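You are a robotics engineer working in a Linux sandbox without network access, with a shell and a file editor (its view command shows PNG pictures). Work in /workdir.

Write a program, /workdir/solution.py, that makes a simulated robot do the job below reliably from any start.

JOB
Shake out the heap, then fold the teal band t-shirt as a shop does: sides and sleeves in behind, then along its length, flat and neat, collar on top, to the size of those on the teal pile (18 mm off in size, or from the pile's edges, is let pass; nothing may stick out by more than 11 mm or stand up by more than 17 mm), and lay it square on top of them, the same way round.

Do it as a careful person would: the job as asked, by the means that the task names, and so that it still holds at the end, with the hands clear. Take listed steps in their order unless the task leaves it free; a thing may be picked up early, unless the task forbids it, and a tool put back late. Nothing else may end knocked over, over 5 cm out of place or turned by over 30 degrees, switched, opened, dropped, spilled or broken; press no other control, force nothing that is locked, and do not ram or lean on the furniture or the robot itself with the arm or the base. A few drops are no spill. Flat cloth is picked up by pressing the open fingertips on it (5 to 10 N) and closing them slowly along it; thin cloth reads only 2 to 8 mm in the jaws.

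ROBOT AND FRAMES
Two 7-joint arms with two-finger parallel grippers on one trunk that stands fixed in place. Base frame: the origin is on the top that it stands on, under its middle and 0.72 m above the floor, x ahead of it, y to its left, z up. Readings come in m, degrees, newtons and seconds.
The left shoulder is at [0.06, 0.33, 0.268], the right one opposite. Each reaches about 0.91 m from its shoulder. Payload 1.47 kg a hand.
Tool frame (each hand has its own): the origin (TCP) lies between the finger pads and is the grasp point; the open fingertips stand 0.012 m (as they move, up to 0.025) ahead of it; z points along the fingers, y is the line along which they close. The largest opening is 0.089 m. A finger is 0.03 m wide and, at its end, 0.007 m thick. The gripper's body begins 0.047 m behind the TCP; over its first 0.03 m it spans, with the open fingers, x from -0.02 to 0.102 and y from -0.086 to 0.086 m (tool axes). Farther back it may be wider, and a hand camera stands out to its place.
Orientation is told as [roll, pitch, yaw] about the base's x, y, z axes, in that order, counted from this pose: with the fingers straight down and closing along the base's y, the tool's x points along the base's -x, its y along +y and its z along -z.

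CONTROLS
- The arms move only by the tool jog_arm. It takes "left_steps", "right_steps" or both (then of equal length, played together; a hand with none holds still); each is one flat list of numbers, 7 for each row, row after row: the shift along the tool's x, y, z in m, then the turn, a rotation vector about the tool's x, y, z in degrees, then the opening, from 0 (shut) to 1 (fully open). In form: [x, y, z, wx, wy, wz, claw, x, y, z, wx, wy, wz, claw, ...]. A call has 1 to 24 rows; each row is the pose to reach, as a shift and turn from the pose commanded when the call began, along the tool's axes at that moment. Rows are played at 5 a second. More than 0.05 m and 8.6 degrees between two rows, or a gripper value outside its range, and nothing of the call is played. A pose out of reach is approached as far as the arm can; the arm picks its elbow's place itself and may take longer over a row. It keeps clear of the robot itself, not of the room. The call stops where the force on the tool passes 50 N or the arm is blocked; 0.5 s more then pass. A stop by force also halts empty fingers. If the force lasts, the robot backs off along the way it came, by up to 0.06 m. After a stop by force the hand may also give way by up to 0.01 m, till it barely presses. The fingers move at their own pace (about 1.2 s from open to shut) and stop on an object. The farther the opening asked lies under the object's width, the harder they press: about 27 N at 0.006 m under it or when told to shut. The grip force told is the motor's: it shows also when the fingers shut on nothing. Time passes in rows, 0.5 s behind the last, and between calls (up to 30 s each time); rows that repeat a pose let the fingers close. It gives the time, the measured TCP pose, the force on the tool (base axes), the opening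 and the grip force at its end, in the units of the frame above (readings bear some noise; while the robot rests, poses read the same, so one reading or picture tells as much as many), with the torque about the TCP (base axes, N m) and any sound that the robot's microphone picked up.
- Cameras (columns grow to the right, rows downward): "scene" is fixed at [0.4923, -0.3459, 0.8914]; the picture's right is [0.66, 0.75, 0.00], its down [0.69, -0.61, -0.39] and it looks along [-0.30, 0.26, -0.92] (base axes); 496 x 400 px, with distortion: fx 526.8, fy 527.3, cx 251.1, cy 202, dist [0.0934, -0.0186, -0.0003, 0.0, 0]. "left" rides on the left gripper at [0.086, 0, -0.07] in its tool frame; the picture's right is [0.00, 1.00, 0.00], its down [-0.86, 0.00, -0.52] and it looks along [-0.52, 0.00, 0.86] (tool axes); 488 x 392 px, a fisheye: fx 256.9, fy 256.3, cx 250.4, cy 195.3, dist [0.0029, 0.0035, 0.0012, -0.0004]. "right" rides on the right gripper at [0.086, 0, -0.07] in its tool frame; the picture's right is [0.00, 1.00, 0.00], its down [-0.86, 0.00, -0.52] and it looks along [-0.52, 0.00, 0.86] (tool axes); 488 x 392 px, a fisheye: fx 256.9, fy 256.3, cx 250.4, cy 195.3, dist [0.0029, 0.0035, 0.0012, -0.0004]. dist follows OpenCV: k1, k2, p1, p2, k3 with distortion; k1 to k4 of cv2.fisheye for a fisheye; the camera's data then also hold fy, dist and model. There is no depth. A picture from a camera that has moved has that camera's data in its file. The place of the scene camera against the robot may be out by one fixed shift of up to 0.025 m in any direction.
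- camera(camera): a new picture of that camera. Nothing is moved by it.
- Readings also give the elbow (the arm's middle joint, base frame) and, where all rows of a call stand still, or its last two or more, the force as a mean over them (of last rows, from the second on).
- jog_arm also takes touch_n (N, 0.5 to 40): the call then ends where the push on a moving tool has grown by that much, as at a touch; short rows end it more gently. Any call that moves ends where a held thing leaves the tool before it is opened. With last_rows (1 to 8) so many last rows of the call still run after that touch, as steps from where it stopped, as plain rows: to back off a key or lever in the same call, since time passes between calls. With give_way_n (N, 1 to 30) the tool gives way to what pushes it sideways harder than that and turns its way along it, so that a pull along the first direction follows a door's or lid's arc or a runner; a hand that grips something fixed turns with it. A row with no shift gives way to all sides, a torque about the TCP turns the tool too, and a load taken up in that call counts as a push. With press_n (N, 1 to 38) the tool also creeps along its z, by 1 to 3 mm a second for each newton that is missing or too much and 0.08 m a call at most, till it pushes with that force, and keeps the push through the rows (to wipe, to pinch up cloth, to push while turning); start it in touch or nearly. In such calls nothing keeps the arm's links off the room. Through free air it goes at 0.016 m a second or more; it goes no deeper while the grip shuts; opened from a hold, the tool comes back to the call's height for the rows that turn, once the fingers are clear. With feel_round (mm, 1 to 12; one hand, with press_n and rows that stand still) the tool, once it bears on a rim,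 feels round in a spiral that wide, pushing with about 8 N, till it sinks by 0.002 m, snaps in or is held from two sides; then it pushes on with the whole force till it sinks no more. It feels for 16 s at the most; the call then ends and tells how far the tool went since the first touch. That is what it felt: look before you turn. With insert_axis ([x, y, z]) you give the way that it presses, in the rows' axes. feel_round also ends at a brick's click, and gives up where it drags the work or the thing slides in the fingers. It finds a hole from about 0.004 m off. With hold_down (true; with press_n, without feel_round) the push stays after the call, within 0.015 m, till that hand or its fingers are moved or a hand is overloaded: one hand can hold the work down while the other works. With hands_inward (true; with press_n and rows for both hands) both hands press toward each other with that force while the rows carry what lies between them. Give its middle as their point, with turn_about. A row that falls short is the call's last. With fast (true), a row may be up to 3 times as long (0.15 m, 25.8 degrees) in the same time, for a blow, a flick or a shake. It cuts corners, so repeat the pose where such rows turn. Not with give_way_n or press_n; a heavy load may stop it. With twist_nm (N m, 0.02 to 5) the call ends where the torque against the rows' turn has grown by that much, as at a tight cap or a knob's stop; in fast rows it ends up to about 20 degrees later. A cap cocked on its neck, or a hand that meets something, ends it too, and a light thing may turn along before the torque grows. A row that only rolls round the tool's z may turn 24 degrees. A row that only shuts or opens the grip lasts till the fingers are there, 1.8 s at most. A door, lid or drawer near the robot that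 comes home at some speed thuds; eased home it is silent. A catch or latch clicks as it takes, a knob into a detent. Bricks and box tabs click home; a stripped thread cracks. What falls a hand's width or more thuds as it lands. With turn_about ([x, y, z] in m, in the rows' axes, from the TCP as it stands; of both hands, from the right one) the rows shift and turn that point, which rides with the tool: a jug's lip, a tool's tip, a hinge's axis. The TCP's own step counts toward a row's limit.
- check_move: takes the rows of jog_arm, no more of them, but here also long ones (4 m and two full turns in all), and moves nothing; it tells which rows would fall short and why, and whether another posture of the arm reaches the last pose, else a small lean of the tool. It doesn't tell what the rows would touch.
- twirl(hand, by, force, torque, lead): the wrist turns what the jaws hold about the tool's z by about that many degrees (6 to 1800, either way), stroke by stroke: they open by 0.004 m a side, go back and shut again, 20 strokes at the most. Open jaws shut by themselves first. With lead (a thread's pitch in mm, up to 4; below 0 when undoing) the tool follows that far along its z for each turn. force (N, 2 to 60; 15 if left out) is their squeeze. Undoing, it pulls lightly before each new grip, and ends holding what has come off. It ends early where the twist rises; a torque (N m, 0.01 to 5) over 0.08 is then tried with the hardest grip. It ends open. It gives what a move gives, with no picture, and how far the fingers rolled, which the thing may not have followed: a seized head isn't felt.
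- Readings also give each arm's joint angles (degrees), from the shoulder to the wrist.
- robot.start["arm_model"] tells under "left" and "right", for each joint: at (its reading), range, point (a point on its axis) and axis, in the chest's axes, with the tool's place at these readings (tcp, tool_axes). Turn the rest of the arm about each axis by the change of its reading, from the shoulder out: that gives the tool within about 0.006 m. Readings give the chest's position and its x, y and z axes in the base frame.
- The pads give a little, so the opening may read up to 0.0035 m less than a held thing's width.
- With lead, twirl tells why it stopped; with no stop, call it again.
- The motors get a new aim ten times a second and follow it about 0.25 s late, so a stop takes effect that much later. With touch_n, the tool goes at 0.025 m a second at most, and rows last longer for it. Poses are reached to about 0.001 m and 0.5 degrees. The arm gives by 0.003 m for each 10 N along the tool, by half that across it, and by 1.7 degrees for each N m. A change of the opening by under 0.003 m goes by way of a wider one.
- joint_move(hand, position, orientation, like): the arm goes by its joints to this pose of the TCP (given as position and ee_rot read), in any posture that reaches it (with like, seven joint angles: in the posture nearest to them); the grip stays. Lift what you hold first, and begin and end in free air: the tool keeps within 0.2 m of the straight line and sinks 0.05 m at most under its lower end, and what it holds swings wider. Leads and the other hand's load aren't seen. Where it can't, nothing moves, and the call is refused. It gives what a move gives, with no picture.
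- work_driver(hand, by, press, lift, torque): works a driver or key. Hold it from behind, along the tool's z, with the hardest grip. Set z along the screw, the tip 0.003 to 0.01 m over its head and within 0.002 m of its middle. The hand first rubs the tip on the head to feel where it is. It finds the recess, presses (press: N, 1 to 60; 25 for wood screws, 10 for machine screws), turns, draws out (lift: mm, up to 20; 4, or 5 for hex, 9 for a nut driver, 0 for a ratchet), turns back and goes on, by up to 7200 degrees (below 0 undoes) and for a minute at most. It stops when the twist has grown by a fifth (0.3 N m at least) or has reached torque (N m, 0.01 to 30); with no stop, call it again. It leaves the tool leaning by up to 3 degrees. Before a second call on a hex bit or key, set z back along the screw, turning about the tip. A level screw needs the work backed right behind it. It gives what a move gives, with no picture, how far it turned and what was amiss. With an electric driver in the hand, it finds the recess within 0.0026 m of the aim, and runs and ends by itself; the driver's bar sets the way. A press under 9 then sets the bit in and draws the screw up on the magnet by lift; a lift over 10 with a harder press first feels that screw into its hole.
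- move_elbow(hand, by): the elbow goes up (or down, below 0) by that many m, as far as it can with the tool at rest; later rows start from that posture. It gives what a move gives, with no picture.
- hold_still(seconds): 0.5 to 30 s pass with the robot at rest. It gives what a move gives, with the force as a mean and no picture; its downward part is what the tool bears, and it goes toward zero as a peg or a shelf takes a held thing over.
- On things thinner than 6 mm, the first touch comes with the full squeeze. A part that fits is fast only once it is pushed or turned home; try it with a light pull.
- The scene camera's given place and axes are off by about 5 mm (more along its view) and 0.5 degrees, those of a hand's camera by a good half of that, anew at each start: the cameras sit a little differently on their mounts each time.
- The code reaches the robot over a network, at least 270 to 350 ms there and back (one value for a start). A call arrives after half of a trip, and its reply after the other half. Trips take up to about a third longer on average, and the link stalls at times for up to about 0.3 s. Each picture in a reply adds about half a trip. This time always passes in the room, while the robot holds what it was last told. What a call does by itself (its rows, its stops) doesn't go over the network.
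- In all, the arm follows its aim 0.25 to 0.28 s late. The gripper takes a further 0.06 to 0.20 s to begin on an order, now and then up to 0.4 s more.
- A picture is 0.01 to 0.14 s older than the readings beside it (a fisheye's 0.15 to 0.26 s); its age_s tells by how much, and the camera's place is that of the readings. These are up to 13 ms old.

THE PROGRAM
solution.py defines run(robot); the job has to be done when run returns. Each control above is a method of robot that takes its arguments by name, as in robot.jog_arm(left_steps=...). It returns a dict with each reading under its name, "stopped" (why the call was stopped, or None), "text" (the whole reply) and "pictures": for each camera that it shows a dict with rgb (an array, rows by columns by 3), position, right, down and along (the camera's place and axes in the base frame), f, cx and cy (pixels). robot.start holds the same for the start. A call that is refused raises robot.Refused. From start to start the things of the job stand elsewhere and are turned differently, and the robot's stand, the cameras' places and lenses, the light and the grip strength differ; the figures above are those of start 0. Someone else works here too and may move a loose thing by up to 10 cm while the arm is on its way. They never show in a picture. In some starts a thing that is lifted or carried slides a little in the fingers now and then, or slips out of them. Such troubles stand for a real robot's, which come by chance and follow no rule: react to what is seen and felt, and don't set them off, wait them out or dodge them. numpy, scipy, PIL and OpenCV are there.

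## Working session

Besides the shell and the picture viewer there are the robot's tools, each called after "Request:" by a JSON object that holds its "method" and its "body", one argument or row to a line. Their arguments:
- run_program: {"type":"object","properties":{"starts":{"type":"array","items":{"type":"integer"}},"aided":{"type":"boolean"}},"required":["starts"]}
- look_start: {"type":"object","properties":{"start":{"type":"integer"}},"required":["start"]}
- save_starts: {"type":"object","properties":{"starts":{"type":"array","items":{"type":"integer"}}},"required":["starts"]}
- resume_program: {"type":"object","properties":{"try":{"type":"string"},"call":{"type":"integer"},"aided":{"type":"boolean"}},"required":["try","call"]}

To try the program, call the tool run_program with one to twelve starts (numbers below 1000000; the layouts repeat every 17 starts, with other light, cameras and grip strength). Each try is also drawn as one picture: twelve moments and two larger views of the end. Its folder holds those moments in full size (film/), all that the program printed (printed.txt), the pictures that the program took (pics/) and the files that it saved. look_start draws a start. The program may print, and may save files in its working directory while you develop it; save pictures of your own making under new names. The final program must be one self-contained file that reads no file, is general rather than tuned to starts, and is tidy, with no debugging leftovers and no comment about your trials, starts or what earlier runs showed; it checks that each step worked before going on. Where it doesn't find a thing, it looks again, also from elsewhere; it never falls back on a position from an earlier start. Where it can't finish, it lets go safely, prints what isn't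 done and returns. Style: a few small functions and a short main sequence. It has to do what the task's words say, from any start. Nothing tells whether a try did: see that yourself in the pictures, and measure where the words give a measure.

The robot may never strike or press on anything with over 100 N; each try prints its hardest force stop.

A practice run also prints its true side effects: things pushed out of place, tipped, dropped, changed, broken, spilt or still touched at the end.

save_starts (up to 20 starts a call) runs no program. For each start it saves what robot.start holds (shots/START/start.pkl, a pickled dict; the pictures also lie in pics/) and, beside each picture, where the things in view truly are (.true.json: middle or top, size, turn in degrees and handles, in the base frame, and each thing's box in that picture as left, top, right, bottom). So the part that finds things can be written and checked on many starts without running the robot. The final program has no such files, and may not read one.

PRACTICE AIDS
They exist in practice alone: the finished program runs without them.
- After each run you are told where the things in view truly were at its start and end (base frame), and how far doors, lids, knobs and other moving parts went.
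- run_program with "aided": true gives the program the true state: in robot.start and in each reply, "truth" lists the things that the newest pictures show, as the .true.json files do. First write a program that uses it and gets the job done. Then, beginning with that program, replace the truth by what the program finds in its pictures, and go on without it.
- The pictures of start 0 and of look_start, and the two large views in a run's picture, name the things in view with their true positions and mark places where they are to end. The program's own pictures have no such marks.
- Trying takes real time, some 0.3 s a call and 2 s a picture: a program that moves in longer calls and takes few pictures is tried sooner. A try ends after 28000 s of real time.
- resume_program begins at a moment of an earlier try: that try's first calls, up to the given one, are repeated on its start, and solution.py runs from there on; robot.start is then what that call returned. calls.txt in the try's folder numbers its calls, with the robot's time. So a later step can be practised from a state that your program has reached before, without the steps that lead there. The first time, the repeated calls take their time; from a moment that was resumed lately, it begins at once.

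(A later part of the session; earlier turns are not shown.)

```bash
cd /workdir; cat src/c_act.py
```

```text
# ---------------------------------------------------------------- looking

def view(hand, p, z=0.48):
    return pose(hand, p, z, lean=14 * unit(p - SHOULDER[hand]), claw=1.0)


def view_over(hand, p, z):
    """The hand's camera straight over p."""
    return view(hand, p - 0.03 * unit(p - SHOULDER[hand]), z)


def park(hand):
    return view(hand, 0.3 + 0.33j if hand == "left" else 0.3 - 0.5j, 0.4)


def find_pile(arms, near, beside=False):
    """The pile's rectangle, seen from right above it. beside: the cells that the shirt covers."""
    places = [near, near - 0.15, near + 0.15j - 0.05]
    for _ in range(5):
        arms.go({"left": [view_over("left", places[0], 0.4)]})
        green = greenness(arms.picture("left"), PILE_TOP - 0.01)
        patch = pile_patch(green)
        pile = cloth(green, patch | ndimage.binary_dilation(patch, iterations=20) & ~np.array(beside), folded=True)
        if pile is None or not pile.face_up:
            places.append(places.pop(0))
            continue
        box = rectangle(pile)
        if abs(box.centre - places[0]) < 0.03:
            return SimpleNamespace(centre=box.centre, axis=box.axis, length=LENGTH, width=WIDTH, print=print_place(pile, box))
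        places[0] = box.centre
    raise Setback("the pile is not in sight")


def survey(arms):
    """Where the table ends, where the pile lies, and the middle of the free part between them."""
    arms.swing("right", view("right", 0.36 - 0.3j, 0.43))
    arms.swing("left", view("left", 0.36 + 0.25j, 0.4))
    green = greenness(arms.picture("right"), 0.0)
    table = ndimage.binary_opening(ndimage.median_filter(np.nan_to_num(green, nan=-1) > -0.06, 5), iterations=3)
    steps = np.arange(0, 0.55, CELL)
    far, right = (np.median([steps[inside(table, p + way * steps).argmin()] for p in starts])
                  for way, starts in ((1, 0.3 - 1j * np.linspace(0, 0.33, 12)), (-1j, np.linspace(0.2, 0.5, 12) - 0.1j)))
    pile = find_pile(arms, 0.5 + 0.28j)
    left = (pile.centre + pile.axis * (np.array([-1, 1]) * LENGTH - 1j * WIDTH) / 2).imag.min()
    return SimpleNamespace(far=0.3 + far, right=-0.1 - right, pile=pile, middle=max(left - 0.275, -0.1 - right + 0.27))


def find_shirt(arms, room, hand, z=0.004, folded=False):
    green = greenness(arms.picture(hand), z)
    table = (GRID.real < room.far + 0.03) & (GRID.imag > room.right - 0.03)
    return cloth(green, table & ~ndimage.binary_dilation(pile_patch(green), iterations=6), folded)


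def look(arms, room, z=0.004, over=None):
    """Lifts the hands clear and finds the shirt with the right hand's camera, else with the left's."""
    for hand, other, middle in (("right", "left", room.middle - 0.06), ("left", "right", room.middle + 0.2)):
        arms.go({h: [arms.raised(h)] for h in HANDS})
        arms.approach({other: [park(other)], hand: [view(hand, complex(0.37, middle)) if over is None else view_over(hand, over, 0.33)]})
        shirt = find_shirt(arms, room, hand, z, folded=over is not None)
        if shirt:
            return shirt
    raise Setback("the shirt is not in sight")


def neat_box(thing, axis, length, width, what):
    """The rectangle round the folded shirt, if that fills it and has the right size."""
    box = rectangle(thing, axis)
    if (abs(box.length - length) > LEEWAY or abs(box.width - width) > LEEWAY
            or beyond(box, thing.edge).max() > STICK_OUT or thing.area < 0.92 * box.length * box.width):
        raise Setback(f"the {what} is not neat")
    return box


def neat_packet(thing, axis, pile, what):
    """The same for a shirt that has to look like those on the pile."""
    box = neat_box(thing, axis, pile.length, pile.width, what)
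    off = print_place(thing, box) - pile.print if thing.face_up else np.inf
    if abs(off.real) > 0.03 or abs(off.imag) > LEEWAY:
        raise Setback(f"the {what} does not show its front as the pile does")
    return box


# ---------------------------------------------------------------- holding cloth

def check(arms, hands):
    if not all(arms.holds(hand) for hand in hands):
        raise Setback("a hand holds no cloth")


def pinch(arms, spots, thick=0.006, force=7):
    """Presses the open fingertips on the cloth and shuts them. spots: for each hand, a place and a heading."""
    goals = {}
    for hand, (p, heading) in reversed(spots.items()):
        at, rot, _ = pose(hand, p, thick, heading)
        at += UP * (abs(rot.as_matrix()[2, :2]) @ [0.015, 0.024])
        apart = p - np.mean([spot[0] for spot in spots.values()])
        wide = 0.4 * apart if abs(apart) < 0.14 else 0j
        goals[hand] = [pose(hand, p + wide, z, heading, claw=0.45) for z in (0.27, 0.1)] + [(at + 0.012 * UP, rot), (at,)]
    for claw, move in ((0.45, arms.approach), (0.65, arms.go)):
        move(goals)
        arms.play({hand: [(arms.pos[hand], arms.rot[hand], c) for c in [claw] * 7 + [0.0]] for hand in goals}, press_n=force)
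        goals = {hand: [(*way[-2], 0.65), way[-1]] for hand, way in goals.items() if not arms.holds(hand)}
        if not goals:
            return
    raise Setback("the fingers took no cloth")


def clamp(arms, spots):
    """Takes the edge of a stack: the outer finger stays on the table while the inner one draws all layers against it.

    spots: for each hand, a place on the edge and the way inward.
    """
    def stage(hand, gap):
        edge, inward = spots[hand]
        lean = np.arcsin(0.006 / (gap + 0.007))
        middle = edge + inward * (0.0144 - 0.1 * gap)
        z = (gap / 2 + 0.007) * np.sin(lean) - 0.0015
        return pose(hand, middle, z, 1j * SIDE[hand] * inward, np.degrees(lean) * inward, gap / 0.089)
    ways = {}
    for hand, (edge, inward) in reversed(spots.items()):
        at, rot, claw = stage(hand, 0.054)
        ways[hand] = [(at + xyz(-0.03 * inward, 0.22), rot, claw), (at + 0.03 * UP,), (at + 0.008 * UP,), (at,)]
    arms.approach(ways)
    arms.play({hand: [stage(hand, gap) for gap in np.linspace(0.054, 0.014, 8)] + [(*stage(hand, 0.014)[:2], 0.0)] * 2 for hand in spots})
    check(arms, spots)


def let_go(arms, hands):
    """Opens the fingers and draws them back along themselves."""
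    arms.go({hand: [(None, None, 0.4), (arms.pos[hand] + arms.rot[hand].apply([0, 0, -0.04]),)] for hand in hands})


def brush_off(arms, strokes):
    """Opens the fingers and brushes the edge that they held down flat as they rise."""
    line = unit(arms.at("left") - arms.at("right"))
    arms.go({hand: [(None, None, 0.4), (arms.pos[hand] + xyz(stroke, 0.012),), (arms.pos[hand] + xyz(stroke, 0.03),),
                    (arms.pos[hand] + xyz(stroke + 0.02 * SIDE[hand] * line, 0.06),)] for hand, stroke in strokes.items()}, step=0.025)


def shake(arms, hands, stroke):
    arms.play({hand: [(arms.pos[hand] - np.array(stroke) * k, arms.rot[hand], 0.0) for k in (1, 0, 1, 0)] for hand in hands}, fast=True)
    check(arms, hands)


class Pair:
    """Both hands on the cloth. line points from the right hand to the left, and the hands turn with it."""

    def __init__(self, arms):
        left, right = (arms.at(hand) for hand in HANDS)
        self.half, self.line = np.linalg.norm(arms.tips("left") - arms.tips("right")) / 2, unit(left - right)
        self.arms, self.twist = arms, {hand: arms.heading(hand) / self.line for hand in HANDS}
        self.centre, self.z = (left + right) / 2, max(arms.tips(hand)[2] for hand in HANDS)

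    @classmethod
    def take(cls, arms, left, right):
        if abs(left - right) < 0.2:
            raise Setback("the hands would come too near each other")
        line, spots = unit(left - right), {}
        for hand, p in zip(HANDS, (left, right)):
            out = p - SHOULDER[hand]
            spots[hand] = p, unit(out) if abs(out) > 0.745 else -SIDE[hand] * line      # a leaning hand closes across its lean
        pinch(arms, spots, thick=0.008)
        return cls(arms)

    def carry(self, *stations, step=0.045):
        """stations: (centre, height, line) each."""
        goals = {hand: [] for hand in HANDS}
        for centre, z, line in stations:
            turn = np.angle(line / self.line)
            n = int(max(np.hypot(abs(centre - self.centre) + abs(turn) * self.half, z - self.z) / step, abs(turn) / 0.13)) + 1
            for t, hand in product(np.arange(1, n + 1) / n, HANDS):
                now = self.line * np.exp(1j * turn * t)
                goals[hand].append(pose(hand, self.centre + (centre - self.centre) * t + SIDE[hand] * self.half * now,
                                        self.z + (z - self.z) * t, self.twist[hand] * now))
            self.centre, self.z, self.line = centre, z, line
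        self.arms.go(goals, step=0.0495)
        check(self.arms, HANDS)

    def stretch(self):
        """Draws the left hand away till the cloth is taut."""
        arms = self.arms
        end = pose("left", arms.at("right") + 0.56 * self.line, self.z, self.twist["left"] * self.line)
        arms.go({"left": [end]}, step=0.015, touch_n=2)
        self.half = abs(arms.at("left") - arms.at("right")) / 2 - 0.006
        self.carry((self.centre, self.z, self.line))


# ---------------------------------------------------------------- shaking out

def spread(pair, room, hang):
    """Lifts the shirt, shakes it and lays it down, drawing it toward the robot till it lies smooth."""
    pair.carry((pair.centre, pair.z + 0.1, pair.line), (0.45 + 1j * room.middle, hang + 0.1, 1j))
    pair.stretch()
    shake(pair.arms, HANDS, [0.1, 0, 0.06])
    pair.half = min(pair.half, 0.245)
    y = max(room.middle, room.right + 0.045 + pair.half)
    start, end = complex(0.69, y), complex(np.clip(room.far - 0.38, 0.225, 0.27), y)
    pair.carry((start, hang + 0.03, 1j))
    pair.carry((start, hang, 1j), (start - hang + 0.04, 0.04, 1j), (end, 0.012, 1j))
    let_go(pair.arms, HANDS)


def trail(arms, room, hand, hang):
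    """Lets the shirt hang from one hand, shakes it and draws it out along the table, toward that hand's side."""
    other, side = HANDS[hand == "left"], SIDE[hand]
    middle, run = complex(0.38, room.middle), min(hang, 0.41)
    heading = 1j if hand == "right" else None
    arms.go({hand: [arms.raised(hand), pose(hand, middle, hang + 0.1, heading)], other: [arms.raised(other), park(other)]})
    shake(arms, [hand], [0, 0, 0.13])
    way = [(0, 0.08), (0, 0.025), (0.5, 0.025), (1, 0.025)]
    arms.go({hand: [pose(hand, middle + 1j * side * (run * t - 0.2), hang + up - run * t, heading) for t, up in way]})
    check(arms, [hand])


def pinch_end(arms, room, hand, shirt):
    """Pinches that end of the shirt which lies on the hand's side."""
    if shirt is None:
        raise Setback("the shirt's end is not in sight")
    tip = shirt.edge[(shirt.edge.imag * SIDE[hand]).argmax()]
    inward = unit(GRID[shirt.mask & (abs(GRID - tip) < 0.06)].mean() - tip)
    spot = hold_spot(room, shirt, hand, tip, 1j * inward)
    if abs(spot - arms.at(HANDS[hand == "left"])) < 0.25 and any(map(arms.holds, HANDS)):
        raise Setback("the shirt hangs too short")
    pinch(arms, {hand: (spot, max(inward, -inward, key=lambda h: (h / (0.5 - 1j * SIDE[hand])).real))}, thick=0.012)


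def grab_heap(arms, room, shirt):
    """Shuts the left hand on the top of the heap, lower each time that it finds nothing."""
    top = GRID[shirt.mask][ndimage.distance_transform_edt(shirt.mask)[shirt.mask].argmax()]
    base = PILE_TOP if beyond(room.pile, top) < 0.03 else 0
    arms.go({"left": [pose("left", top, 0.25, claw=0.5)]})
    for z in (0.06, 0.035) if shirt.area < 0.04 else ():
        arms.go({"left": [pose("left", top, base + z, claw=0.5), (None, None, 0.0)]})
        if arms.now["left_grip_width"] > 0.002:
            return
        arms.go({"left": [(None, None, 0.5)]})
    pinch(arms, {"left": (top, None)}, thick=base + 0.02)


def shake_out(arms, room, by_end=False):
    """Hangs the shirt up, then from the end that hung lowest, and spreads it between that and the next lowest."""
    shirt = look(arms, room, 0.02)
    arms.go({"right": [park("right")]})
    if by_end:
        pinch_end(arms, room, "left", shirt)
    else:
        grab_heap(arms, room, shirt)
    trail(arms, room, "left", 0.52 if by_end else 0.34)
    let_go(arms, ["left"])
    pinch_end(arms, room, "right", look(arms, room))
    trail(arms, room, "right", 0.56)
    arms.go({"left": [view("left", complex(0.35, room.middle + 0.17), 0.34)]})
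    pinch_end(arms, room, "left", find_shirt(arms, room, "left"))
    spread(Pair(arms), room, 0.335)


def best_corners(shirt, side, held):
    """The corners to open the shirt by: sleeve and hem, or both sleeves if it has to be turned round."""
    if side.cost > 0.028:
        return corner_pair(shirt, held)
    return on_top_edge(side, 0.11 + 0.3j), side.hem if side.neck_left else on_top_edge(side, 0.06 - 0.32j)


def lay_by_corners(arms, room, shirt, corners):
    left, right = corners if is_left(*corners) else corners[::-1]
    spots = (hold_spot(room, shirt, hand, p, 1j * unit(left - right)) for hand, p in zip(HANDS, (left, right)))
    spread(Pair.take(arms, *spots), room, 0.425)


# ---------------------------------------------------------------- folding

def lay_by_side(arms, room, shirt, side):
    """Takes the shirt by the fold line of one side; if it lay front up, that side so comes to hang behind."""
    shoulder = entry(shirt, on_top_edge(side, 0.025 + 1j * FOLD), side.top_axis, 0.02)
    hem = side.hem + 0.03 * (side.axis + side.out)
    if side.square:
        hem = entry(shirt, side.hem - (HEM.imag - FOLD) * side.low_axis * 1j * side.sign, -side.low_axis, 0.018)
    pair = Pair.take(arms, *(hold_spot(room, shirt, hand, p, side.out) for hand, p in zip(HANDS, (shoulder, hem))))
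    spread(pair, room, 0.355)


def fold_over(arms, shifts, leans, rise, height):
    """Carries the edge that the hands hold over in an arc, by their shifts, and lays it down at height."""
    n, goals = int(max(map(abs, shifts)) / 0.025) + 1, {}
    for hand, shift, lean in zip(HANDS, shifts, leans):
        start, z, heading = arms.at(hand), arms.tips(hand)[2], arms.heading(hand)
        goals[hand] = [pose(hand, start + shift * (1 - np.cos(np.pi * t)) / 2,
                            z * (1 - t) ** 2 + height * t + rise * abs(shift) * np.sin(np.pi * t), heading, -lean * t * unit(shift))
                       for t in np.arange(1, n + 1) / n]
    arms.go(goals, step=0.0495)
    check(arms, HANDS)
    brush_off(arms, {hand: 0.012 * unit(shift) for hand, shift in zip(HANDS, shifts)})


def fold_second_side(arms, room, shirt, side, crease):
    """Folds the open side of the shirt, which lies front down, over its back."""
    start, along = crease
    out, spots, shifts = along * 1j * side.sign, {}, []
    for hand, near, depth, roll in (("left", on_top_edge(side, 0.127 + 0.262j), 0.005, 0.029),
                                    ("right", side.hem - 0.02 * along, 0.008, 0.024)):
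        spot = entry(shirt, near, -out, depth)
        spot -= out * max(spot.real - room.far + 0.02, 0)
        flap = ((spot - start) / out).real - STRIP
        spots[hand] = spot, SIDE[hand] * along
        shifts.append(-out * (2 * flap - roll))
    pinch(arms, spots)
    fold_over(arms, shifts, (25, 25), 0.36, 0.012)


def fold_sides(arms, room):
    """Spreads the shirt anew till it lies front down with one side on its back, then folds the other side in.

    Returns the way from collar to hem.
    """
    behind, by_side, by_corners = False, 0, 0
    for step in count(1):
        if arms.now["time"] > LAST_SPREAD:
            raise Setback("the shirt does not come to lie flat")
        held = [arms.at(hand) for hand in HANDS]
        shirt = look(arms, room)
        side = find_side(shirt, room.far)
        crease = behind and side.flat and not shirt.face_up and first_crease(shirt, side)
        if crease:
            fold_second_side(arms, room, shirt, side, crease)
            return crease[1]
        by_side = by_side + 1 if side.neck_left and side.cost < 0.022 - 0.004 * by_side else 0
        behind = by_side and shirt.face_up
        corners = not by_side and by_corners < 6 and shirt.area > 0.066 and best_corners(shirt, side, held)
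        by_corners = by_corners + 1 if corners else 0
        if by_side:
            lay_by_side(arms, room, shirt, side)
        elif corners:
            lay_by_corners(arms, room, shirt, corners)
        else:
            shake_out(arms, room, by_end=step % 2 and np.ptp(shirt.edge.imag) > 0.3)


def end_spots(strip, box, way, depth):
    """The places that lie depth inside one end of the strip, near its two edges, the near one first."""
    inward, end = -way * box.axis, box.centre + way * box.axis * box.length / 2
    outs = sorted((1j * box.axis, -1j * box.axis), key=lambda out: out.real)
    sides = (entry(strip, end + 0.05 * inward + out * box.width / 2, -out, 0.02) for out in outs)
    return [entry(strip, p - 0.04 * inward, inward, depth) for p in sides]


def fold_length(arms, room, axis):
    """Draws the strip to the middle and rolls the collar's half over the hem's, low enough to keep the sleeves in.

    Returns where the packet lies.
    """
    strip = look(arms, room, 0.007)
    box = neat_box(strip, axis, HEM.real, STRIP, "strip")
    starts = end_spots(strip, box, -1, 0.006)
    shoulders = ((np.mean(starts) - box.centre) / box.axis).real + box.length / 2
    shift = np.mean(end_spots(strip, box, 1, shoulders + 0.044)) - np.mean(starts)
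    drag = -box.axis * max(min(0.01, room.middle + 0.22) - box.centre.imag, 0.04)
    spots = {hand: (p, -1j * SIDE[hand] * box.axis) for hand, p in zip(HANDS, starts)}
    pinch(arms, spots, thick=0.008, force=8)
    arms.go({hand: [pose(hand, p + way, PILE_TOP + 0.016, heading) for way in (-0.02 * box.axis, drag)]
             for hand, (p, heading) in spots.items()}, step=0.025)
    fold_over(arms, (shift, shift), (12, 25), 0.14, 0.02)
    return box.centre + drag + box.axis * box.length / 4


# ---------------------------------------------------------------- stacking

def lay_on_pile(arms, room, near, axis):
    """Takes the folded shirt by its sides, near the collar, and draws it on to the pile."""
    shirt = look(arms, room, 0.016, near)
    packet = neat_packet(shirt, -axis, room.pile, "packet")
    pile = room.pile = find_pile(arms, room.pile.centre, ndimage.binary_dilation(shirt.mask, iterations=5))
    across, hold = packet.axis * 1j, 0.06 - packet.length / 2
    clamp(arms, {hand: (packet.centre + hold * packet.axis + side * across * packet.width / 2, -side * across * np.exp(-0.27j * side))
                 for hand, side in SIDE.items()})
    start, end, line = pile.centre + pile.axis * (LENGTH / 2 - 0.02), pile.centre + pile.axis * hold, pile.axis * 1j
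    pair = Pair(arms)
    pair.carry((pair.centre + 0.04 * packet.axis, 0.1, pair.line), step=0.035)
    pair.carry((pair.centre + 0.09 * packet.axis, 0.26, pair.line), (start, 0.26, line), step=0.035)
    pair.carry((start, PILE_TOP + 0.17, line), (end, PILE_TOP + 0.014, line), step=0.025)
    brush_off(arms, {hand: 0.012 * side * line for hand, side in SIDE.items()})
    arms.go({"left": [arms.raised("left")], "right": [pose("right", complex(0.36, room.middle), 0.27)]})


def pat_flat(arms, pile):
    spots = pile.centre + pile.axis * np.array([-0.03 + 0.07j, 0.03 + 0.07j, 0.088 + 0.07j, 0.04,
                                                0.088 - 0.07j, 0.03 - 0.07j, -0.03 - 0.07j])
    arms.go({"left": [pose("left", p, PILE_TOP + z, pile.axis, claw=0.45) for p in spots for z in (0.055, 0.02, 0.01, 0.01, 0.055)]})


def check_stack(arms, pile):
    """Looks down along both sides of the pile: the shirt on it has to be neat, front up, and in line with its edges."""
    masks = [beyond(pile, GRID) < 0.1] * 2
    for side in (1, -1):
        arms.go({"left": [arms.raised("left"), view_over("left", pile.centre + 0.07j * side * pile.axis, 0.32)]})
        green = greenness(arms.picture("left"), PILE_TOP + 0.014)
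        stack, shirt = (cloth(green, within, folded=True) for within in (masks[0], masks[1] & ~ndimage.binary_opening(green > 0.68)))
        if shirt is None:
            raise Setback("the shirt does not lie on the pile")
        masks = stack.mask, shirt.mask
    box = neat_packet(shirt, pile.axis, pile, "shirt on the pile")
    corners = np.array([1 + 1j, 1 - 1j, -1 - 1j, -1 + 1j]) / 2
    ours, theirs = (b.centre + b.axis * (corners.real * b.length + 1j * corners.imag * b.width) for b in (box, pile))
    off = (ours - theirs) / pile.axis
    if max(*abs(off.real), *abs(off.imag), beyond(box, stack.edge).max() - 0.008) > LEEWAY:
        raise Setback("the shirt does not lie square on the pile")


def take_back(arms, room):
    """Takes the shirt off the pile again."""
    pinch(arms, {"left": (room.pile.centre, None)}, thick=PILE_TOP + 0.025)
    arms.go({"left": [pose("left", room.pile.centre, 0.45)]})


def put_down(arms, room):
    """Lays down whatever is still held, over the free part of the table, and draws the hands back."""
    lifted = [hand for hand in HANDS if arms.holds(hand) and arms.tips(hand)[2] > 0.06]
    with suppress(Setback):
        if lifted:
            let_go(arms, [HANDS[lifted[0] == "left"]])
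            trail(arms, room, lifted[0], 0.42)
    for hand in HANDS:
        with suppress(Setback):
            let_go(arms, [hand])
    with suppress(Setback):
        arms.go({hand: [arms.raised(hand), park(hand)] for hand in HANDS})
    for hand in HANDS:
        with suppress(Setback):
            arms.swing(hand, park(hand))
```

```bash
cd /workdir; cat src/d_main.py; cat src/y_var.py; cat src/z_debug.py
```

```text
# ---------------------------------------------------------------- the job

def attempt(arms, room, afresh):
    if afresh:
        shake_out(arms, room)
    axis = fold_sides(arms, room)
    packet = fold_length(arms, room, axis)
    lay_on_pile(arms, room, packet, axis)
    try:
        pat_flat(arms, room.pile)
        check_stack(arms, room.pile)
    except Setback:
        if arms.now["time"] < LAST_ATTEMPT:
            take_back(arms, room)
        raise


def run(robot):
    arms = Arms(robot)
    try:
        room = survey(arms)
    except Setback as why:
        print(f"Not done, the shirt was not touched: {why}.")
        return
    for number in count():
        try:
            attempt(arms, room, afresh=number % 2 == 0)
            return
        except Setback as why:
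            late = arms.now["time"] > LAST_ATTEMPT
            put_down(arms, room)
            if late:
                print(f"Not done, the shirt is not neatly on the pile: {why}.")
                return


LAST_ATTEMPT, LAST_SPREAD = 300, 460


# ---- development only
import os, re, time as _time
LOG = open("log.txt", "a") if "runs" in os.getcwd() else None
START = int(re.findall(r"start(\d+)", os.getcwd())[-1]) if "start" in os.getcwd() else int(os.environ.get("START", 0))
T0 = _time.time()
np.set_printoptions(precision=4, suppress=True)


def brief(x):
    if isinstance(x, SimpleNamespace):
        return {k: brief(v) for k, v in vars(x).items() if k not in ("mask", "edge", "ink")}
    return np.round(x, 4).tolist() if isinstance(x, (float, complex, np.ndarray, np.generic)) and not isinstance(x, np.bool_) else x


def say(*a):
    print(*map(brief, a), file=LOG, flush=True)


def hook(name, before=None, after=None):
    f = globals()[name]
    def g(*a, **k):
        if before: before(*a, **k)
        r = f(*a, **k)
        if after: after(r, *a, **k)
        return r
    globals()[name] = g


def _neat(thing, axis, length, width, what):
    box = rectangle(thing, axis)
    local = (thing.edge - box.centre) / box.axis
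    say(what.upper().split()[-1].replace("PILE", "STACK"), box, "beyond %.4f fill %.3f" % (beyond(box, thing.edge).max(), thing.area / box.length / box.width), thing.face_up and print_place(thing, box),
        [round(1000 * np.ptp(local.imag[abs(local.real - u * box.length) < 0.01])) for u in np.linspace(-0.42, 0.45, 7)])


def _crease(r, shirt, side):
    local = (shirt.edge - side.neck) / side.axis
    along, across = local.real, local.imag * side.sign
    part = (across < -0.06) & (along > 0.07) & (along < HEM.real - 0.035)
    if part.sum() >= 60:
        line = np.polyfit(along[part], across[part], 1); off = np.polyval(line, along) - across
        say("  crease", np.polyval(line, [0.04, HEM.real]) + STRIP / 2, off.max(), off[part].min())


hook("survey", after=lambda r, *a: say("ROOM far=%.4f right=%.4f middle=%.4f" % (r.far, r.right, r.middle), r.pile))
hook("find_side", after=lambda r, shirt, far: say("SEEN area %.3f up %s" % (shirt.area, shirt.face_up), r))
hook("first_crease", after=_crease)
hook("find_pile", after=lambda r, *a: say("  pile", r))
hook("neat_box", _neat)
hook("lay_by_corners", lambda arms, room, shirt, c: say("CORNERS", np.array(c)))
hook("shake_out", lambda arms, room, by_end=False: say("ENDSHAKE" if by_end else "SHAKE"))
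for _n, _t in (("lay_by_side", "SIDE"), ("fold_second_side", "FOLD"), ("take_back", "TAKEBACK"), ("pat_flat", "PAT")):
    hook(_n, lambda *a, _t=_t: say(_t))
hook("check_stack", after=lambda *a: say("DONE"))
_init = Setback.__init__
Setback.__init__ = lambda self, *a: (say("SETBACK", *a), _init(self, *a))[1]


class Logged:
    def __init__(self, robot):
        self.r, self.start, self.Refused, self.n = robot, robot.start, robot.Refused, 0

    def __getattr__(self, name):
        def call(**k):
            r = getattr(self.r, name)(**k)
            self.n += 1
            hands = [h for h in HANDS if h + "_steps" in k or k.get("hand") == h]
            opts = {a: b for a, b in k.items() if "steps" not in a and name != "joint_move"}
            notes = [l for l in r.get("text", "").split("\n") if re.search("reach|thud|short", l)]
            say("  [%4.0f] t=%.1f #%d %s %s" % (_time.time() - T0, r.get("time", -1), self.n, name, len(k[hands[0] + "_steps"]) // 7 if name == "jog_arm" else ""), opts or "",
                (r.get("stopped") or "").split(";")[0].replace("the force on the tool changed by as much as was asked", "touch"),
                *["%s %s F%s w%.1f q%s" % (h[0].upper(), r[h + "_position"], r[h + "_wrist_force"], 1000 * r[h + "_grip_width"], np.round(r[h + "_joint angles"]).astype(int).tolist()) for h in hands], *notes)
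            if name == "camera":
                for o in r.get("truth") or []:
                    if "band" in o["name"]:
                        say("     truth", {a: b for a, b in o.items() if a not in ("name", "box")})
            return r
        return call


_run = run


def run(robot):
    _run(Logged(robot))
```

```bash
cd /workdir; diff dev/src_v023/b_see.py src/b_see.py; diff dev/src_v023/c_act.py src/c_act.py; diff dev/src_v023/d_main.py src/d_main.py; cat dev/src_v022/zz_exp.py dev/src_v022/y_var.py
```

```text
99a100,105
> def print_place(thing, box):
>     """Where the print begins below the collar, in the box's axes."""
>     local = (thing.ink - box.centre) / box.axis
>     return complex(np.percentile(local.real, 10), np.median(local.imag))
> 
> 
133a140
>     shoulder = hems[j] - 0.43 * axis
138c145
<         hem_left=is_left(hems[j], hems[j] - 0.43 * axis))
---
>         neck_left=is_left(shoulder, hems[j]) and abs(shoulder - SHOULDER["left"]) < REACH)
142,143c149,150
<     """The side that shows best; rather the far one, and rather one whose hem is for the left hand."""
<     return min((fit_side(shirt, sign, far) for sign in (1, -1)), key=lambda s: s.cost - 0.004 * (s.out.real + s.hem_left))
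---
>     """The side that shows best; rather the far one, and rather one whose shoulder is for the left hand."""
>     return min((fit_side(shirt, sign, far) for sign in (1, -1)), key=lambda s: s.cost - 0.004 * (s.out.real + s.neck_left))
152,153c159,160
<     """Whether p rather than q is for the left hand; on the right of the table that hand takes the farther."""
<     return ((p - q) / (1j + max(-(p + q).imag, 0))).real > 0
---
>     """Whether the left hand can take p and the right hand q without the arms crossing."""
>     return sum(SIDE[hand] * (abs(p - shoulder) - abs(q - shoulder)) for hand, shoulder in SHOULDER.items()) < 0.06
176c183
< def hold_spot(shirt, p, across, room):
---
> def hold_spot(room, shirt, hand, p, across):
178c185,186
<     places = GRID[shirt.mask & (GRID.real < room.far - 0.02) & (GRID.imag > room.right + 0.04) & (beyond(room.pile, GRID) > 0.03)]
---
>     free = (GRID.real < room.far - 0.02) & (GRID.imag > room.right + 0.04) & (beyond(room.pile, GRID) > 0.03)
>     places = GRID[shirt.mask & free & (abs(GRID - SHOULDER[hand]) < REACH)]
189c197
<     A pair on the right tends to bring the neck to the right; after a short hold, which is one by the hem, a pair on the left.
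---
>     Rather a pair on the left, and its leftmost first: that tends to bring a sleeve into the left hand.
194d201
<     leftward = 1 if abs(held[0] - held[1]) < 0.36 else -1
196c203
<     for i, j in combinations(peaks, 2):
---
>     for i, j in combinations(sorted(peaks, key=lambda k: -edge[k].imag), 2):
200c207
<             scores[p, q] = min(turn[i], 1.7) + min(turn[j], 1.7) - 6 * min(share, 1 - share) + 2 * leftward * (p + q).imag
---
>             scores[p, q] = min(turn[i], 1.7) + min(turn[j], 1.7) - 6 * min(share, 1 - share) + 2 * (p + q).imag
31c31
<             return SimpleNamespace(centre=box.centre, axis=box.axis, length=LENGTH, width=WIDTH)
---
>             return SimpleNamespace(centre=box.centre, axis=box.axis, length=LENGTH, width=WIDTH, print=print_place(pile, box))
59,60c59,60
<         goals = {hand: view(hand, complex(0.37, middle)) if over is None else view_over(hand, over, 0.33), other: park(other)}
<         arms.go({h: [arms.raised(h), goal] for h, goal in goals.items()})
---
>         arms.go({h: [arms.raised(h)] for h in HANDS})
>         arms.approach({other: [park(other)], hand: [view(hand, complex(0.37, middle)) if over is None else view_over(hand, over, 0.33)]})
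67c67
< def neat_box(thing, axis, length, what):
---
> def neat_box(thing, axis, length, width, what):
70c70
<     if (abs(box.length - length) > LEEWAY or abs(box.width - WIDTH) > LEEWAY
---
>     if (abs(box.length - length) > LEEWAY or abs(box.width - width) > LEEWAY
75a76,84
> def neat_packet(thing, axis, pile, what):
>     """The same for a shirt that has to look like those on the pile."""
>     box = neat_box(thing, axis, pile.length, pile.width, what)
>     off = print_place(thing, box) - pile.print if thing.face_up else np.inf
>     if abs(off.real) > 0.03 or abs(off.imag) > LEEWAY:
>         raise Setback(f"the {what} does not show its front as the pile does")
>     return box
> 
> 
86c95
<     for hand, (p, heading) in spots.items():
---
>     for hand, (p, heading) in reversed(spots.items()):
92,94c101,103
<     for claw in (0.45, 0.65):
<         arms.go(goals)
<         arms.play({hand: [(arms.pos[hand], arms.rot[hand], c) for c in (claw, claw, 0.0)] for hand in goals}, press_n=force)
---
>     for claw, move in ((0.45, arms.approach), (0.65, arms.go)):
>         move(goals)
>         arms.play({hand: [(arms.pos[hand], arms.rot[hand], c) for c in [claw] * 7 + [0.0]] for hand in goals}, press_n=force)
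104c113
<     spots: for each hand, a place on the edge, the way inward and a heading.
---
>     spots: for each hand, a place on the edge and the way inward.
107c116
<         edge, inward, heading = spots[hand]
---
>         edge, inward = spots[hand]
110c119,120
<         return *pose(hand, middle, (gap / 2 + 0.007) * np.sin(lean) - 0.0015, heading, np.degrees(lean) * inward)[:2], gap / 0.089
---
>         z = (gap / 2 + 0.007) * np.sin(lean) - 0.0015
>         return pose(hand, middle, z, 1j * SIDE[hand] * inward, np.degrees(lean) * inward, gap / 0.089)
112c122
<     for hand, (edge, inward, heading) in spots.items():
---
>     for hand, (edge, inward) in reversed(spots.items()):
114,115c124,125
<         ways[hand] = [pose(hand, edge - 0.03 * inward, 0.25, heading, 8 * inward, claw), (at + 0.03 * UP, rot), (at + 0.008 * UP,), (at,)]
<     arms.go(ways)
---
>         ways[hand] = [(at + xyz(-0.03 * inward, 0.22), rot, claw), (at + 0.03 * UP,), (at + 0.008 * UP,), (at,)]
>     arms.approach(ways)
138c148
<     """Both hands on the cloth. line points from the right hand to the left; twists turn it into each hand's heading."""
---
>     """Both hands on the cloth. line points from the right hand to the left, and the hands turn with it."""
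140,141c150
<     def __init__(self, arms, twists=(-1, 1)):
<         self.arms, self.twist = arms, dict(zip(HANDS, twists))
---
>     def __init__(self, arms):
143a153
>         self.arms, self.twist = arms, {hand: arms.heading(hand) / self.line for hand in HANDS}
150c160,164
<         pinch(arms, {"left": (left, unit(right - left)), "right": (right, unit(left - right))}, thick=0.008)
---
>         line, spots = unit(left - right), {}
>         for hand, p in zip(HANDS, (left, right)):
>             out = p - SHOULDER[hand]
>             spots[hand] = p, unit(out) if abs(out) > 0.745 else -SIDE[hand] * line      # a leaning hand closes across its lean
>         pinch(arms, spots, thick=0.008)
178c192
< def spread(pair, room, hang, line=1j):
---
> def spread(pair, room, hang):
185,188c199,201
<     start = complex(0.69, y + 0.15 * -line.real)
<     end = complex(np.clip(room.far - 0.38, 0.23, 0.26), y) + pair.half * line.real
<     pair.carry((start, hang + 0.03, line))
<     pair.carry((start, hang, line), (start + (hang - 0.04) * unit(end - start), 0.04, line), (end, 0.012, line))
---
>     start, end = complex(0.69, y), complex(np.clip(room.far - 0.38, 0.225, 0.27), y)
>     pair.carry((start, hang + 0.03, 1j))
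>     pair.carry((start, hang, 1j), (start - hang + 0.04, 0.04, 1j), (end, 0.012, 1j))
210c223
<     spot = hold_spot(shirt, tip, 1j * inward, room)
---
>     spot = hold_spot(room, shirt, hand, tip, 1j * inward)
250c263
<     return on_top_edge(side, 0.11 + 0.3j), side.hem if side.hem_left else on_top_edge(side, 0.06 - 0.32j)
---
>     return on_top_edge(side, 0.11 + 0.3j), side.hem if side.neck_left else on_top_edge(side, 0.06 - 0.32j)
254,255c267,269
<     p, q = (hold_spot(shirt, corner, 1j * unit(corners[0] - corners[1]), room) for corner in corners)
<     spread(Pair.take(arms, *((p, q) if is_left(p, q) else (q, p))), room, 0.425)
---
>     left, right = corners if is_left(*corners) else corners[::-1]
>     spots = (hold_spot(room, shirt, hand, p, 1j * unit(left - right)) for hand, p in zip(HANDS, (left, right)))
>     spread(Pair.take(arms, *spots), room, 0.425)
266,267c280,281
<     pair = Pair.take(arms, *(hold_spot(shirt, p, side.out, room) for p in (hem, shoulder)))
<     spread(pair, room, 0.355, 1j * np.exp(0.14j))
---
>     pair = Pair.take(arms, *(hold_spot(room, shirt, hand, p, side.out) for hand, p in zip(HANDS, (shoulder, hem))))
>     spread(pair, room, 0.355)
270,276c284,292
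< def fold_over(arms, moves, rise, height, **how):
<     """Pinches an edge and carries it over in an arc. moves: for each hand, start, end, heading and the lean at the end."""
<     pinch(arms, {hand: (start, heading) for hand, (start, _, heading, _) in moves.items()}, **how)
<     n = int(max(abs(end - start) for start, end, *_ in moves.values()) / 0.025) + 1
<     arms.go({hand: [pose(hand, start + (end - start) * (1 - np.cos(np.pi * t)) / 2,
<                          0.004 + height * t + rise * abs(end - start) / 2 * np.sin(np.pi * t), heading, lean * t * unit(start - end))
<                     for t in np.arange(1, n + 1) / n] for hand, (start, end, heading, lean) in moves.items()}, step=0.0495)
---
> def fold_over(arms, shifts, leans, rise, height):
>     """Carries the edge that the hands hold over in an arc, by their shifts, and lays it down at height."""
>     n, goals = int(max(map(abs, shifts)) / 0.025) + 1, {}
>     for hand, shift, lean in zip(HANDS, shifts, leans):
>         start, z, heading = arms.at(hand), arms.tips(hand)[2], arms.heading(hand)
>         goals[hand] = [pose(hand, start + shift * (1 - np.cos(np.pi * t)) / 2,
>                             z * (1 - t) ** 2 + height * t + rise * abs(shift) * np.sin(np.pi * t), heading, -lean * t * unit(shift))
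>                        for t in np.arange(1, n + 1) / n]
>     arms.go(goals, step=0.0495)
278c294
<     brush_off(arms, {hand: 0.012 * unit(end - start) for hand, (start, end, *_) in moves.items()})
---
>     brush_off(arms, {hand: 0.012 * unit(shift) for hand, shift in zip(HANDS, shifts)})
284,286c300,302
<     out, moves = along * 1j * side.sign, {}
<     for hand, near, depth, roll in (("left", side.hem - 0.02 * along, 0.008, 0.024),
<                                     ("right", on_top_edge(side, 0.127 + 0.262j), 0.005, 0.029)):
---
>     out, spots, shifts = along * 1j * side.sign, {}, []
>     for hand, near, depth, roll in (("left", on_top_edge(side, 0.127 + 0.262j), 0.005, 0.029),
>                                     ("right", side.hem - 0.02 * along, 0.008, 0.024)):
290,291c306,309
<         moves[hand] = spot, spot - out * (2 * flap - roll), -SIDE[hand] * along, 25
<     fold_over(arms, moves, 0.7, 0.008)
---
>         spots[hand] = spot, SIDE[hand] * along
>         shifts.append(-out * (2 * flap - roll))
>     pinch(arms, spots)
>     fold_over(arms, shifts, (25, 25), 0.36, 0.012)
299c317
<     behind, by_side = False, 0
---
>     behind, by_side, by_corners = False, 0, 0
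310c328
<         by_side = by_side + 1 if side.hem_left and side.cost < 0.0175 - 0.003 * by_side else 0
---
>         by_side = by_side + 1 if side.neck_left and side.cost < 0.022 - 0.004 * by_side else 0
312c330,331
<         corners = shirt.area > 0.066 and step % 8 and best_corners(shirt, side, held)
---
>         corners = not by_side and by_corners < 6 and shirt.area > 0.066 and best_corners(shirt, side, held)
>         by_corners = by_corners + 1 if corners else 0
322c341
<     """The places that lie depth inside one end of the strip, near its two edges, the far one first."""
---
>     """The places that lie depth inside one end of the strip, near its two edges, the near one first."""
324c343
<     outs = sorted((1j * box.axis, -1j * box.axis), key=lambda out: -out.real)
---
>     outs = sorted((1j * box.axis, -1j * box.axis), key=lambda out: out.real)
330c349,352
<     """Rolls the collar's half over the hem's, low enough to keep the sleeves in; returns where the packet lies."""
---
>     """Draws the strip to the middle and rolls the collar's half over the hem's, low enough to keep the sleeves in.
> 
>     Returns where the packet lies.
>     """
332c354
<     box = neat_box(strip, axis, HEM.real, "strip")
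---
>     box = neat_box(strip, axis, HEM.real, STRIP, "strip")
335,338c357,364
<     shift = np.mean(end_spots(strip, box, 1, shoulders + 0.042)) - np.mean(starts)
<     moves = {hand: (p, p + shift, -1j * box.axis, lean) for hand, p, lean in zip(HANDS, starts, (25, 5))}
<     fold_over(arms, moves, 0.28, 0.016, thick=0.012, force=8)
<     return box.centre + box.axis * box.length / 4
---
>     shift = np.mean(end_spots(strip, box, 1, shoulders + 0.044)) - np.mean(starts)
>     drag = -box.axis * max(min(0.01, room.middle + 0.22) - box.centre.imag, 0.04)
>     spots = {hand: (p, -1j * SIDE[hand] * box.axis) for hand, p in zip(HANDS, starts)}
>     pinch(arms, spots, thick=0.008, force=8)
>     arms.go({hand: [pose(hand, p + way, PILE_TOP + 0.016, heading) for way in (-0.02 * box.axis, drag)]
>              for hand, (p, heading) in spots.items()}, step=0.025)
>     fold_over(arms, (shift, shift), (12, 25), 0.14, 0.02)
>     return box.centre + drag + box.axis * box.length / 4
346c372
<     packet = neat_box(shirt, -axis, LENGTH, "packet")
---
>     packet = neat_packet(shirt, -axis, room.pile, "packet")
349c375
<     clamp(arms, {hand: (packet.centre + hold * packet.axis + side * across * packet.width / 2, -side * across, side * packet.axis)
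---
>     clamp(arms, {hand: (packet.centre + hold * packet.axis + side * across * packet.width / 2, -side * across * np.exp(-0.27j * side))
351,353c377,378
<     aim = pile.axis * np.exp(0.05j)          # the hanging packet lags behind the hands' turn
<     start, end, line = pile.centre + aim * (LENGTH / 2 - 0.02), pile.centre + aim * hold, aim * 1j
<     pair = Pair(arms, (-1j, 1j))
---
>     start, end, line = pile.centre + pile.axis * (LENGTH / 2 - 0.02), pile.centre + pile.axis * hold, pile.axis * 1j
>     pair = Pair(arms)
374,375c399,400
<         if shirt is None or not shirt.face_up:
<             raise Setback("the shirt does not lie front up on the pile")
---
>         if shirt is None:
>             raise Setback("the shirt does not lie on the pile")
377c402
<     box = neat_box(shirt, pile.axis, LENGTH, "shirt on the pile")
---
>     box = neat_packet(shirt, pile.axis, pile, "shirt on the pile")


def run(robot):
    robot = Logged(robot); arms = Arms(robot)
    a = 0.0958 - 0.9954j
    for y, claw, force, inset in EXP:
        say("VARIANT", y, claw, force, inset)
        try:
            pair = Pair.take(arms, 0.412 - inset + 1j * (y + 0.005), 0.197 + inset + 1j * (y - 0.005), (1, 1), thick=0.02, claw=claw, force=force)
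            c = pair.centre
            pair.carry((c + 0.04 * a, 0.12, pair.line), step=0.035)
            note(arms, "right")
            pair.carry((c + 0.02 * a, 0.06, pair.line), (c - 0.015 * a, 0.012, pair.line), step=0.035)
        except Setback as why:
            say("SETBACK", why)
        let_go(arms, HANDS, claw)
        arms.go({h: [(arms.pos[h] + 0.05 * UP,)] for h in HANDS})
        note(arms, "right")


EXP = [(0.10, 0.6, 9, 0.018), (0.10, 0.6, 16, 0.018), (0.11, 0.45, 16, 0.018), (0.11, 0.45, 9, 0.018)]


import os, re
_S = int(re.findall(r"start(\d+)", os.getcwd())[-1]) if "start" in os.getcwd() else int(os.environ.get("START", 0))
STAGE, BEHIND, STOP, LIMIT, CHECKS = int(os.environ.get("STAGE", 0)), False, 0, 250, False
NOTE2 = ()
IRON = {"left": 0.012, "right": 0.012}
STRIP_WIDTH, SIDE_ROLL = 0.21, {"left": 0.024, "right": 0.029}
S_SLEEVE, S_DEPTH, S_LEAN = 0.127 + 0.262j, {"left": 0.008, "right": 0.005}, 25
L_INSET, L_DEPTH, L_SHORT, L_LEAN, L_RISE = 0.02, 0.006, 0.028, {"left": 25, "right": 5}, 0.28
PACKET_IN = 0.06
C_STACK, C_BITE, C_GAP, C_SHARE, C_Z = 0.006, 0.036, 0.054, 0.4, -0.0015
_LAY = {0:(.54,-.43,.367+.267j,93),1:(.645,-.37,.412+.301j,95),2:(.595,-.43,.372+.262j,76),4:(.6,-.53,.358+.209j,105),5:(.64,-.38,.417+.356j,111),7:(.69,-.43,.455+.29j,80),8:(.64,-.37,.441+.349j,82),9:(.74,-.37,.54+.341j,106),10:(.74,-.42,.544+.263j,107),12:(.605,-.43,.345+.251j,99),13:(.74,-.37,.541+.345j,107),14:(.74,-.37,.557+.3j,97),15:(.74,-.38,.536+.32j,111),16:(.545,-.48,.319+.206j,75)}


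def dev_room():
    far, right, c, yaw = _LAY[_S % 17]
    pile = SimpleNamespace(centre=c, axis=np.exp(1j * np.radians(yaw - 90)))
    left = (pile.centre + pile.axis * (np.array([-1, 1]) * LENGTH - 1j * WIDTH) / 2).imag.min()
    return SimpleNamespace(far=far, right=right, pile=pile, middle=max(left - 0.275, right + 0.27))
```

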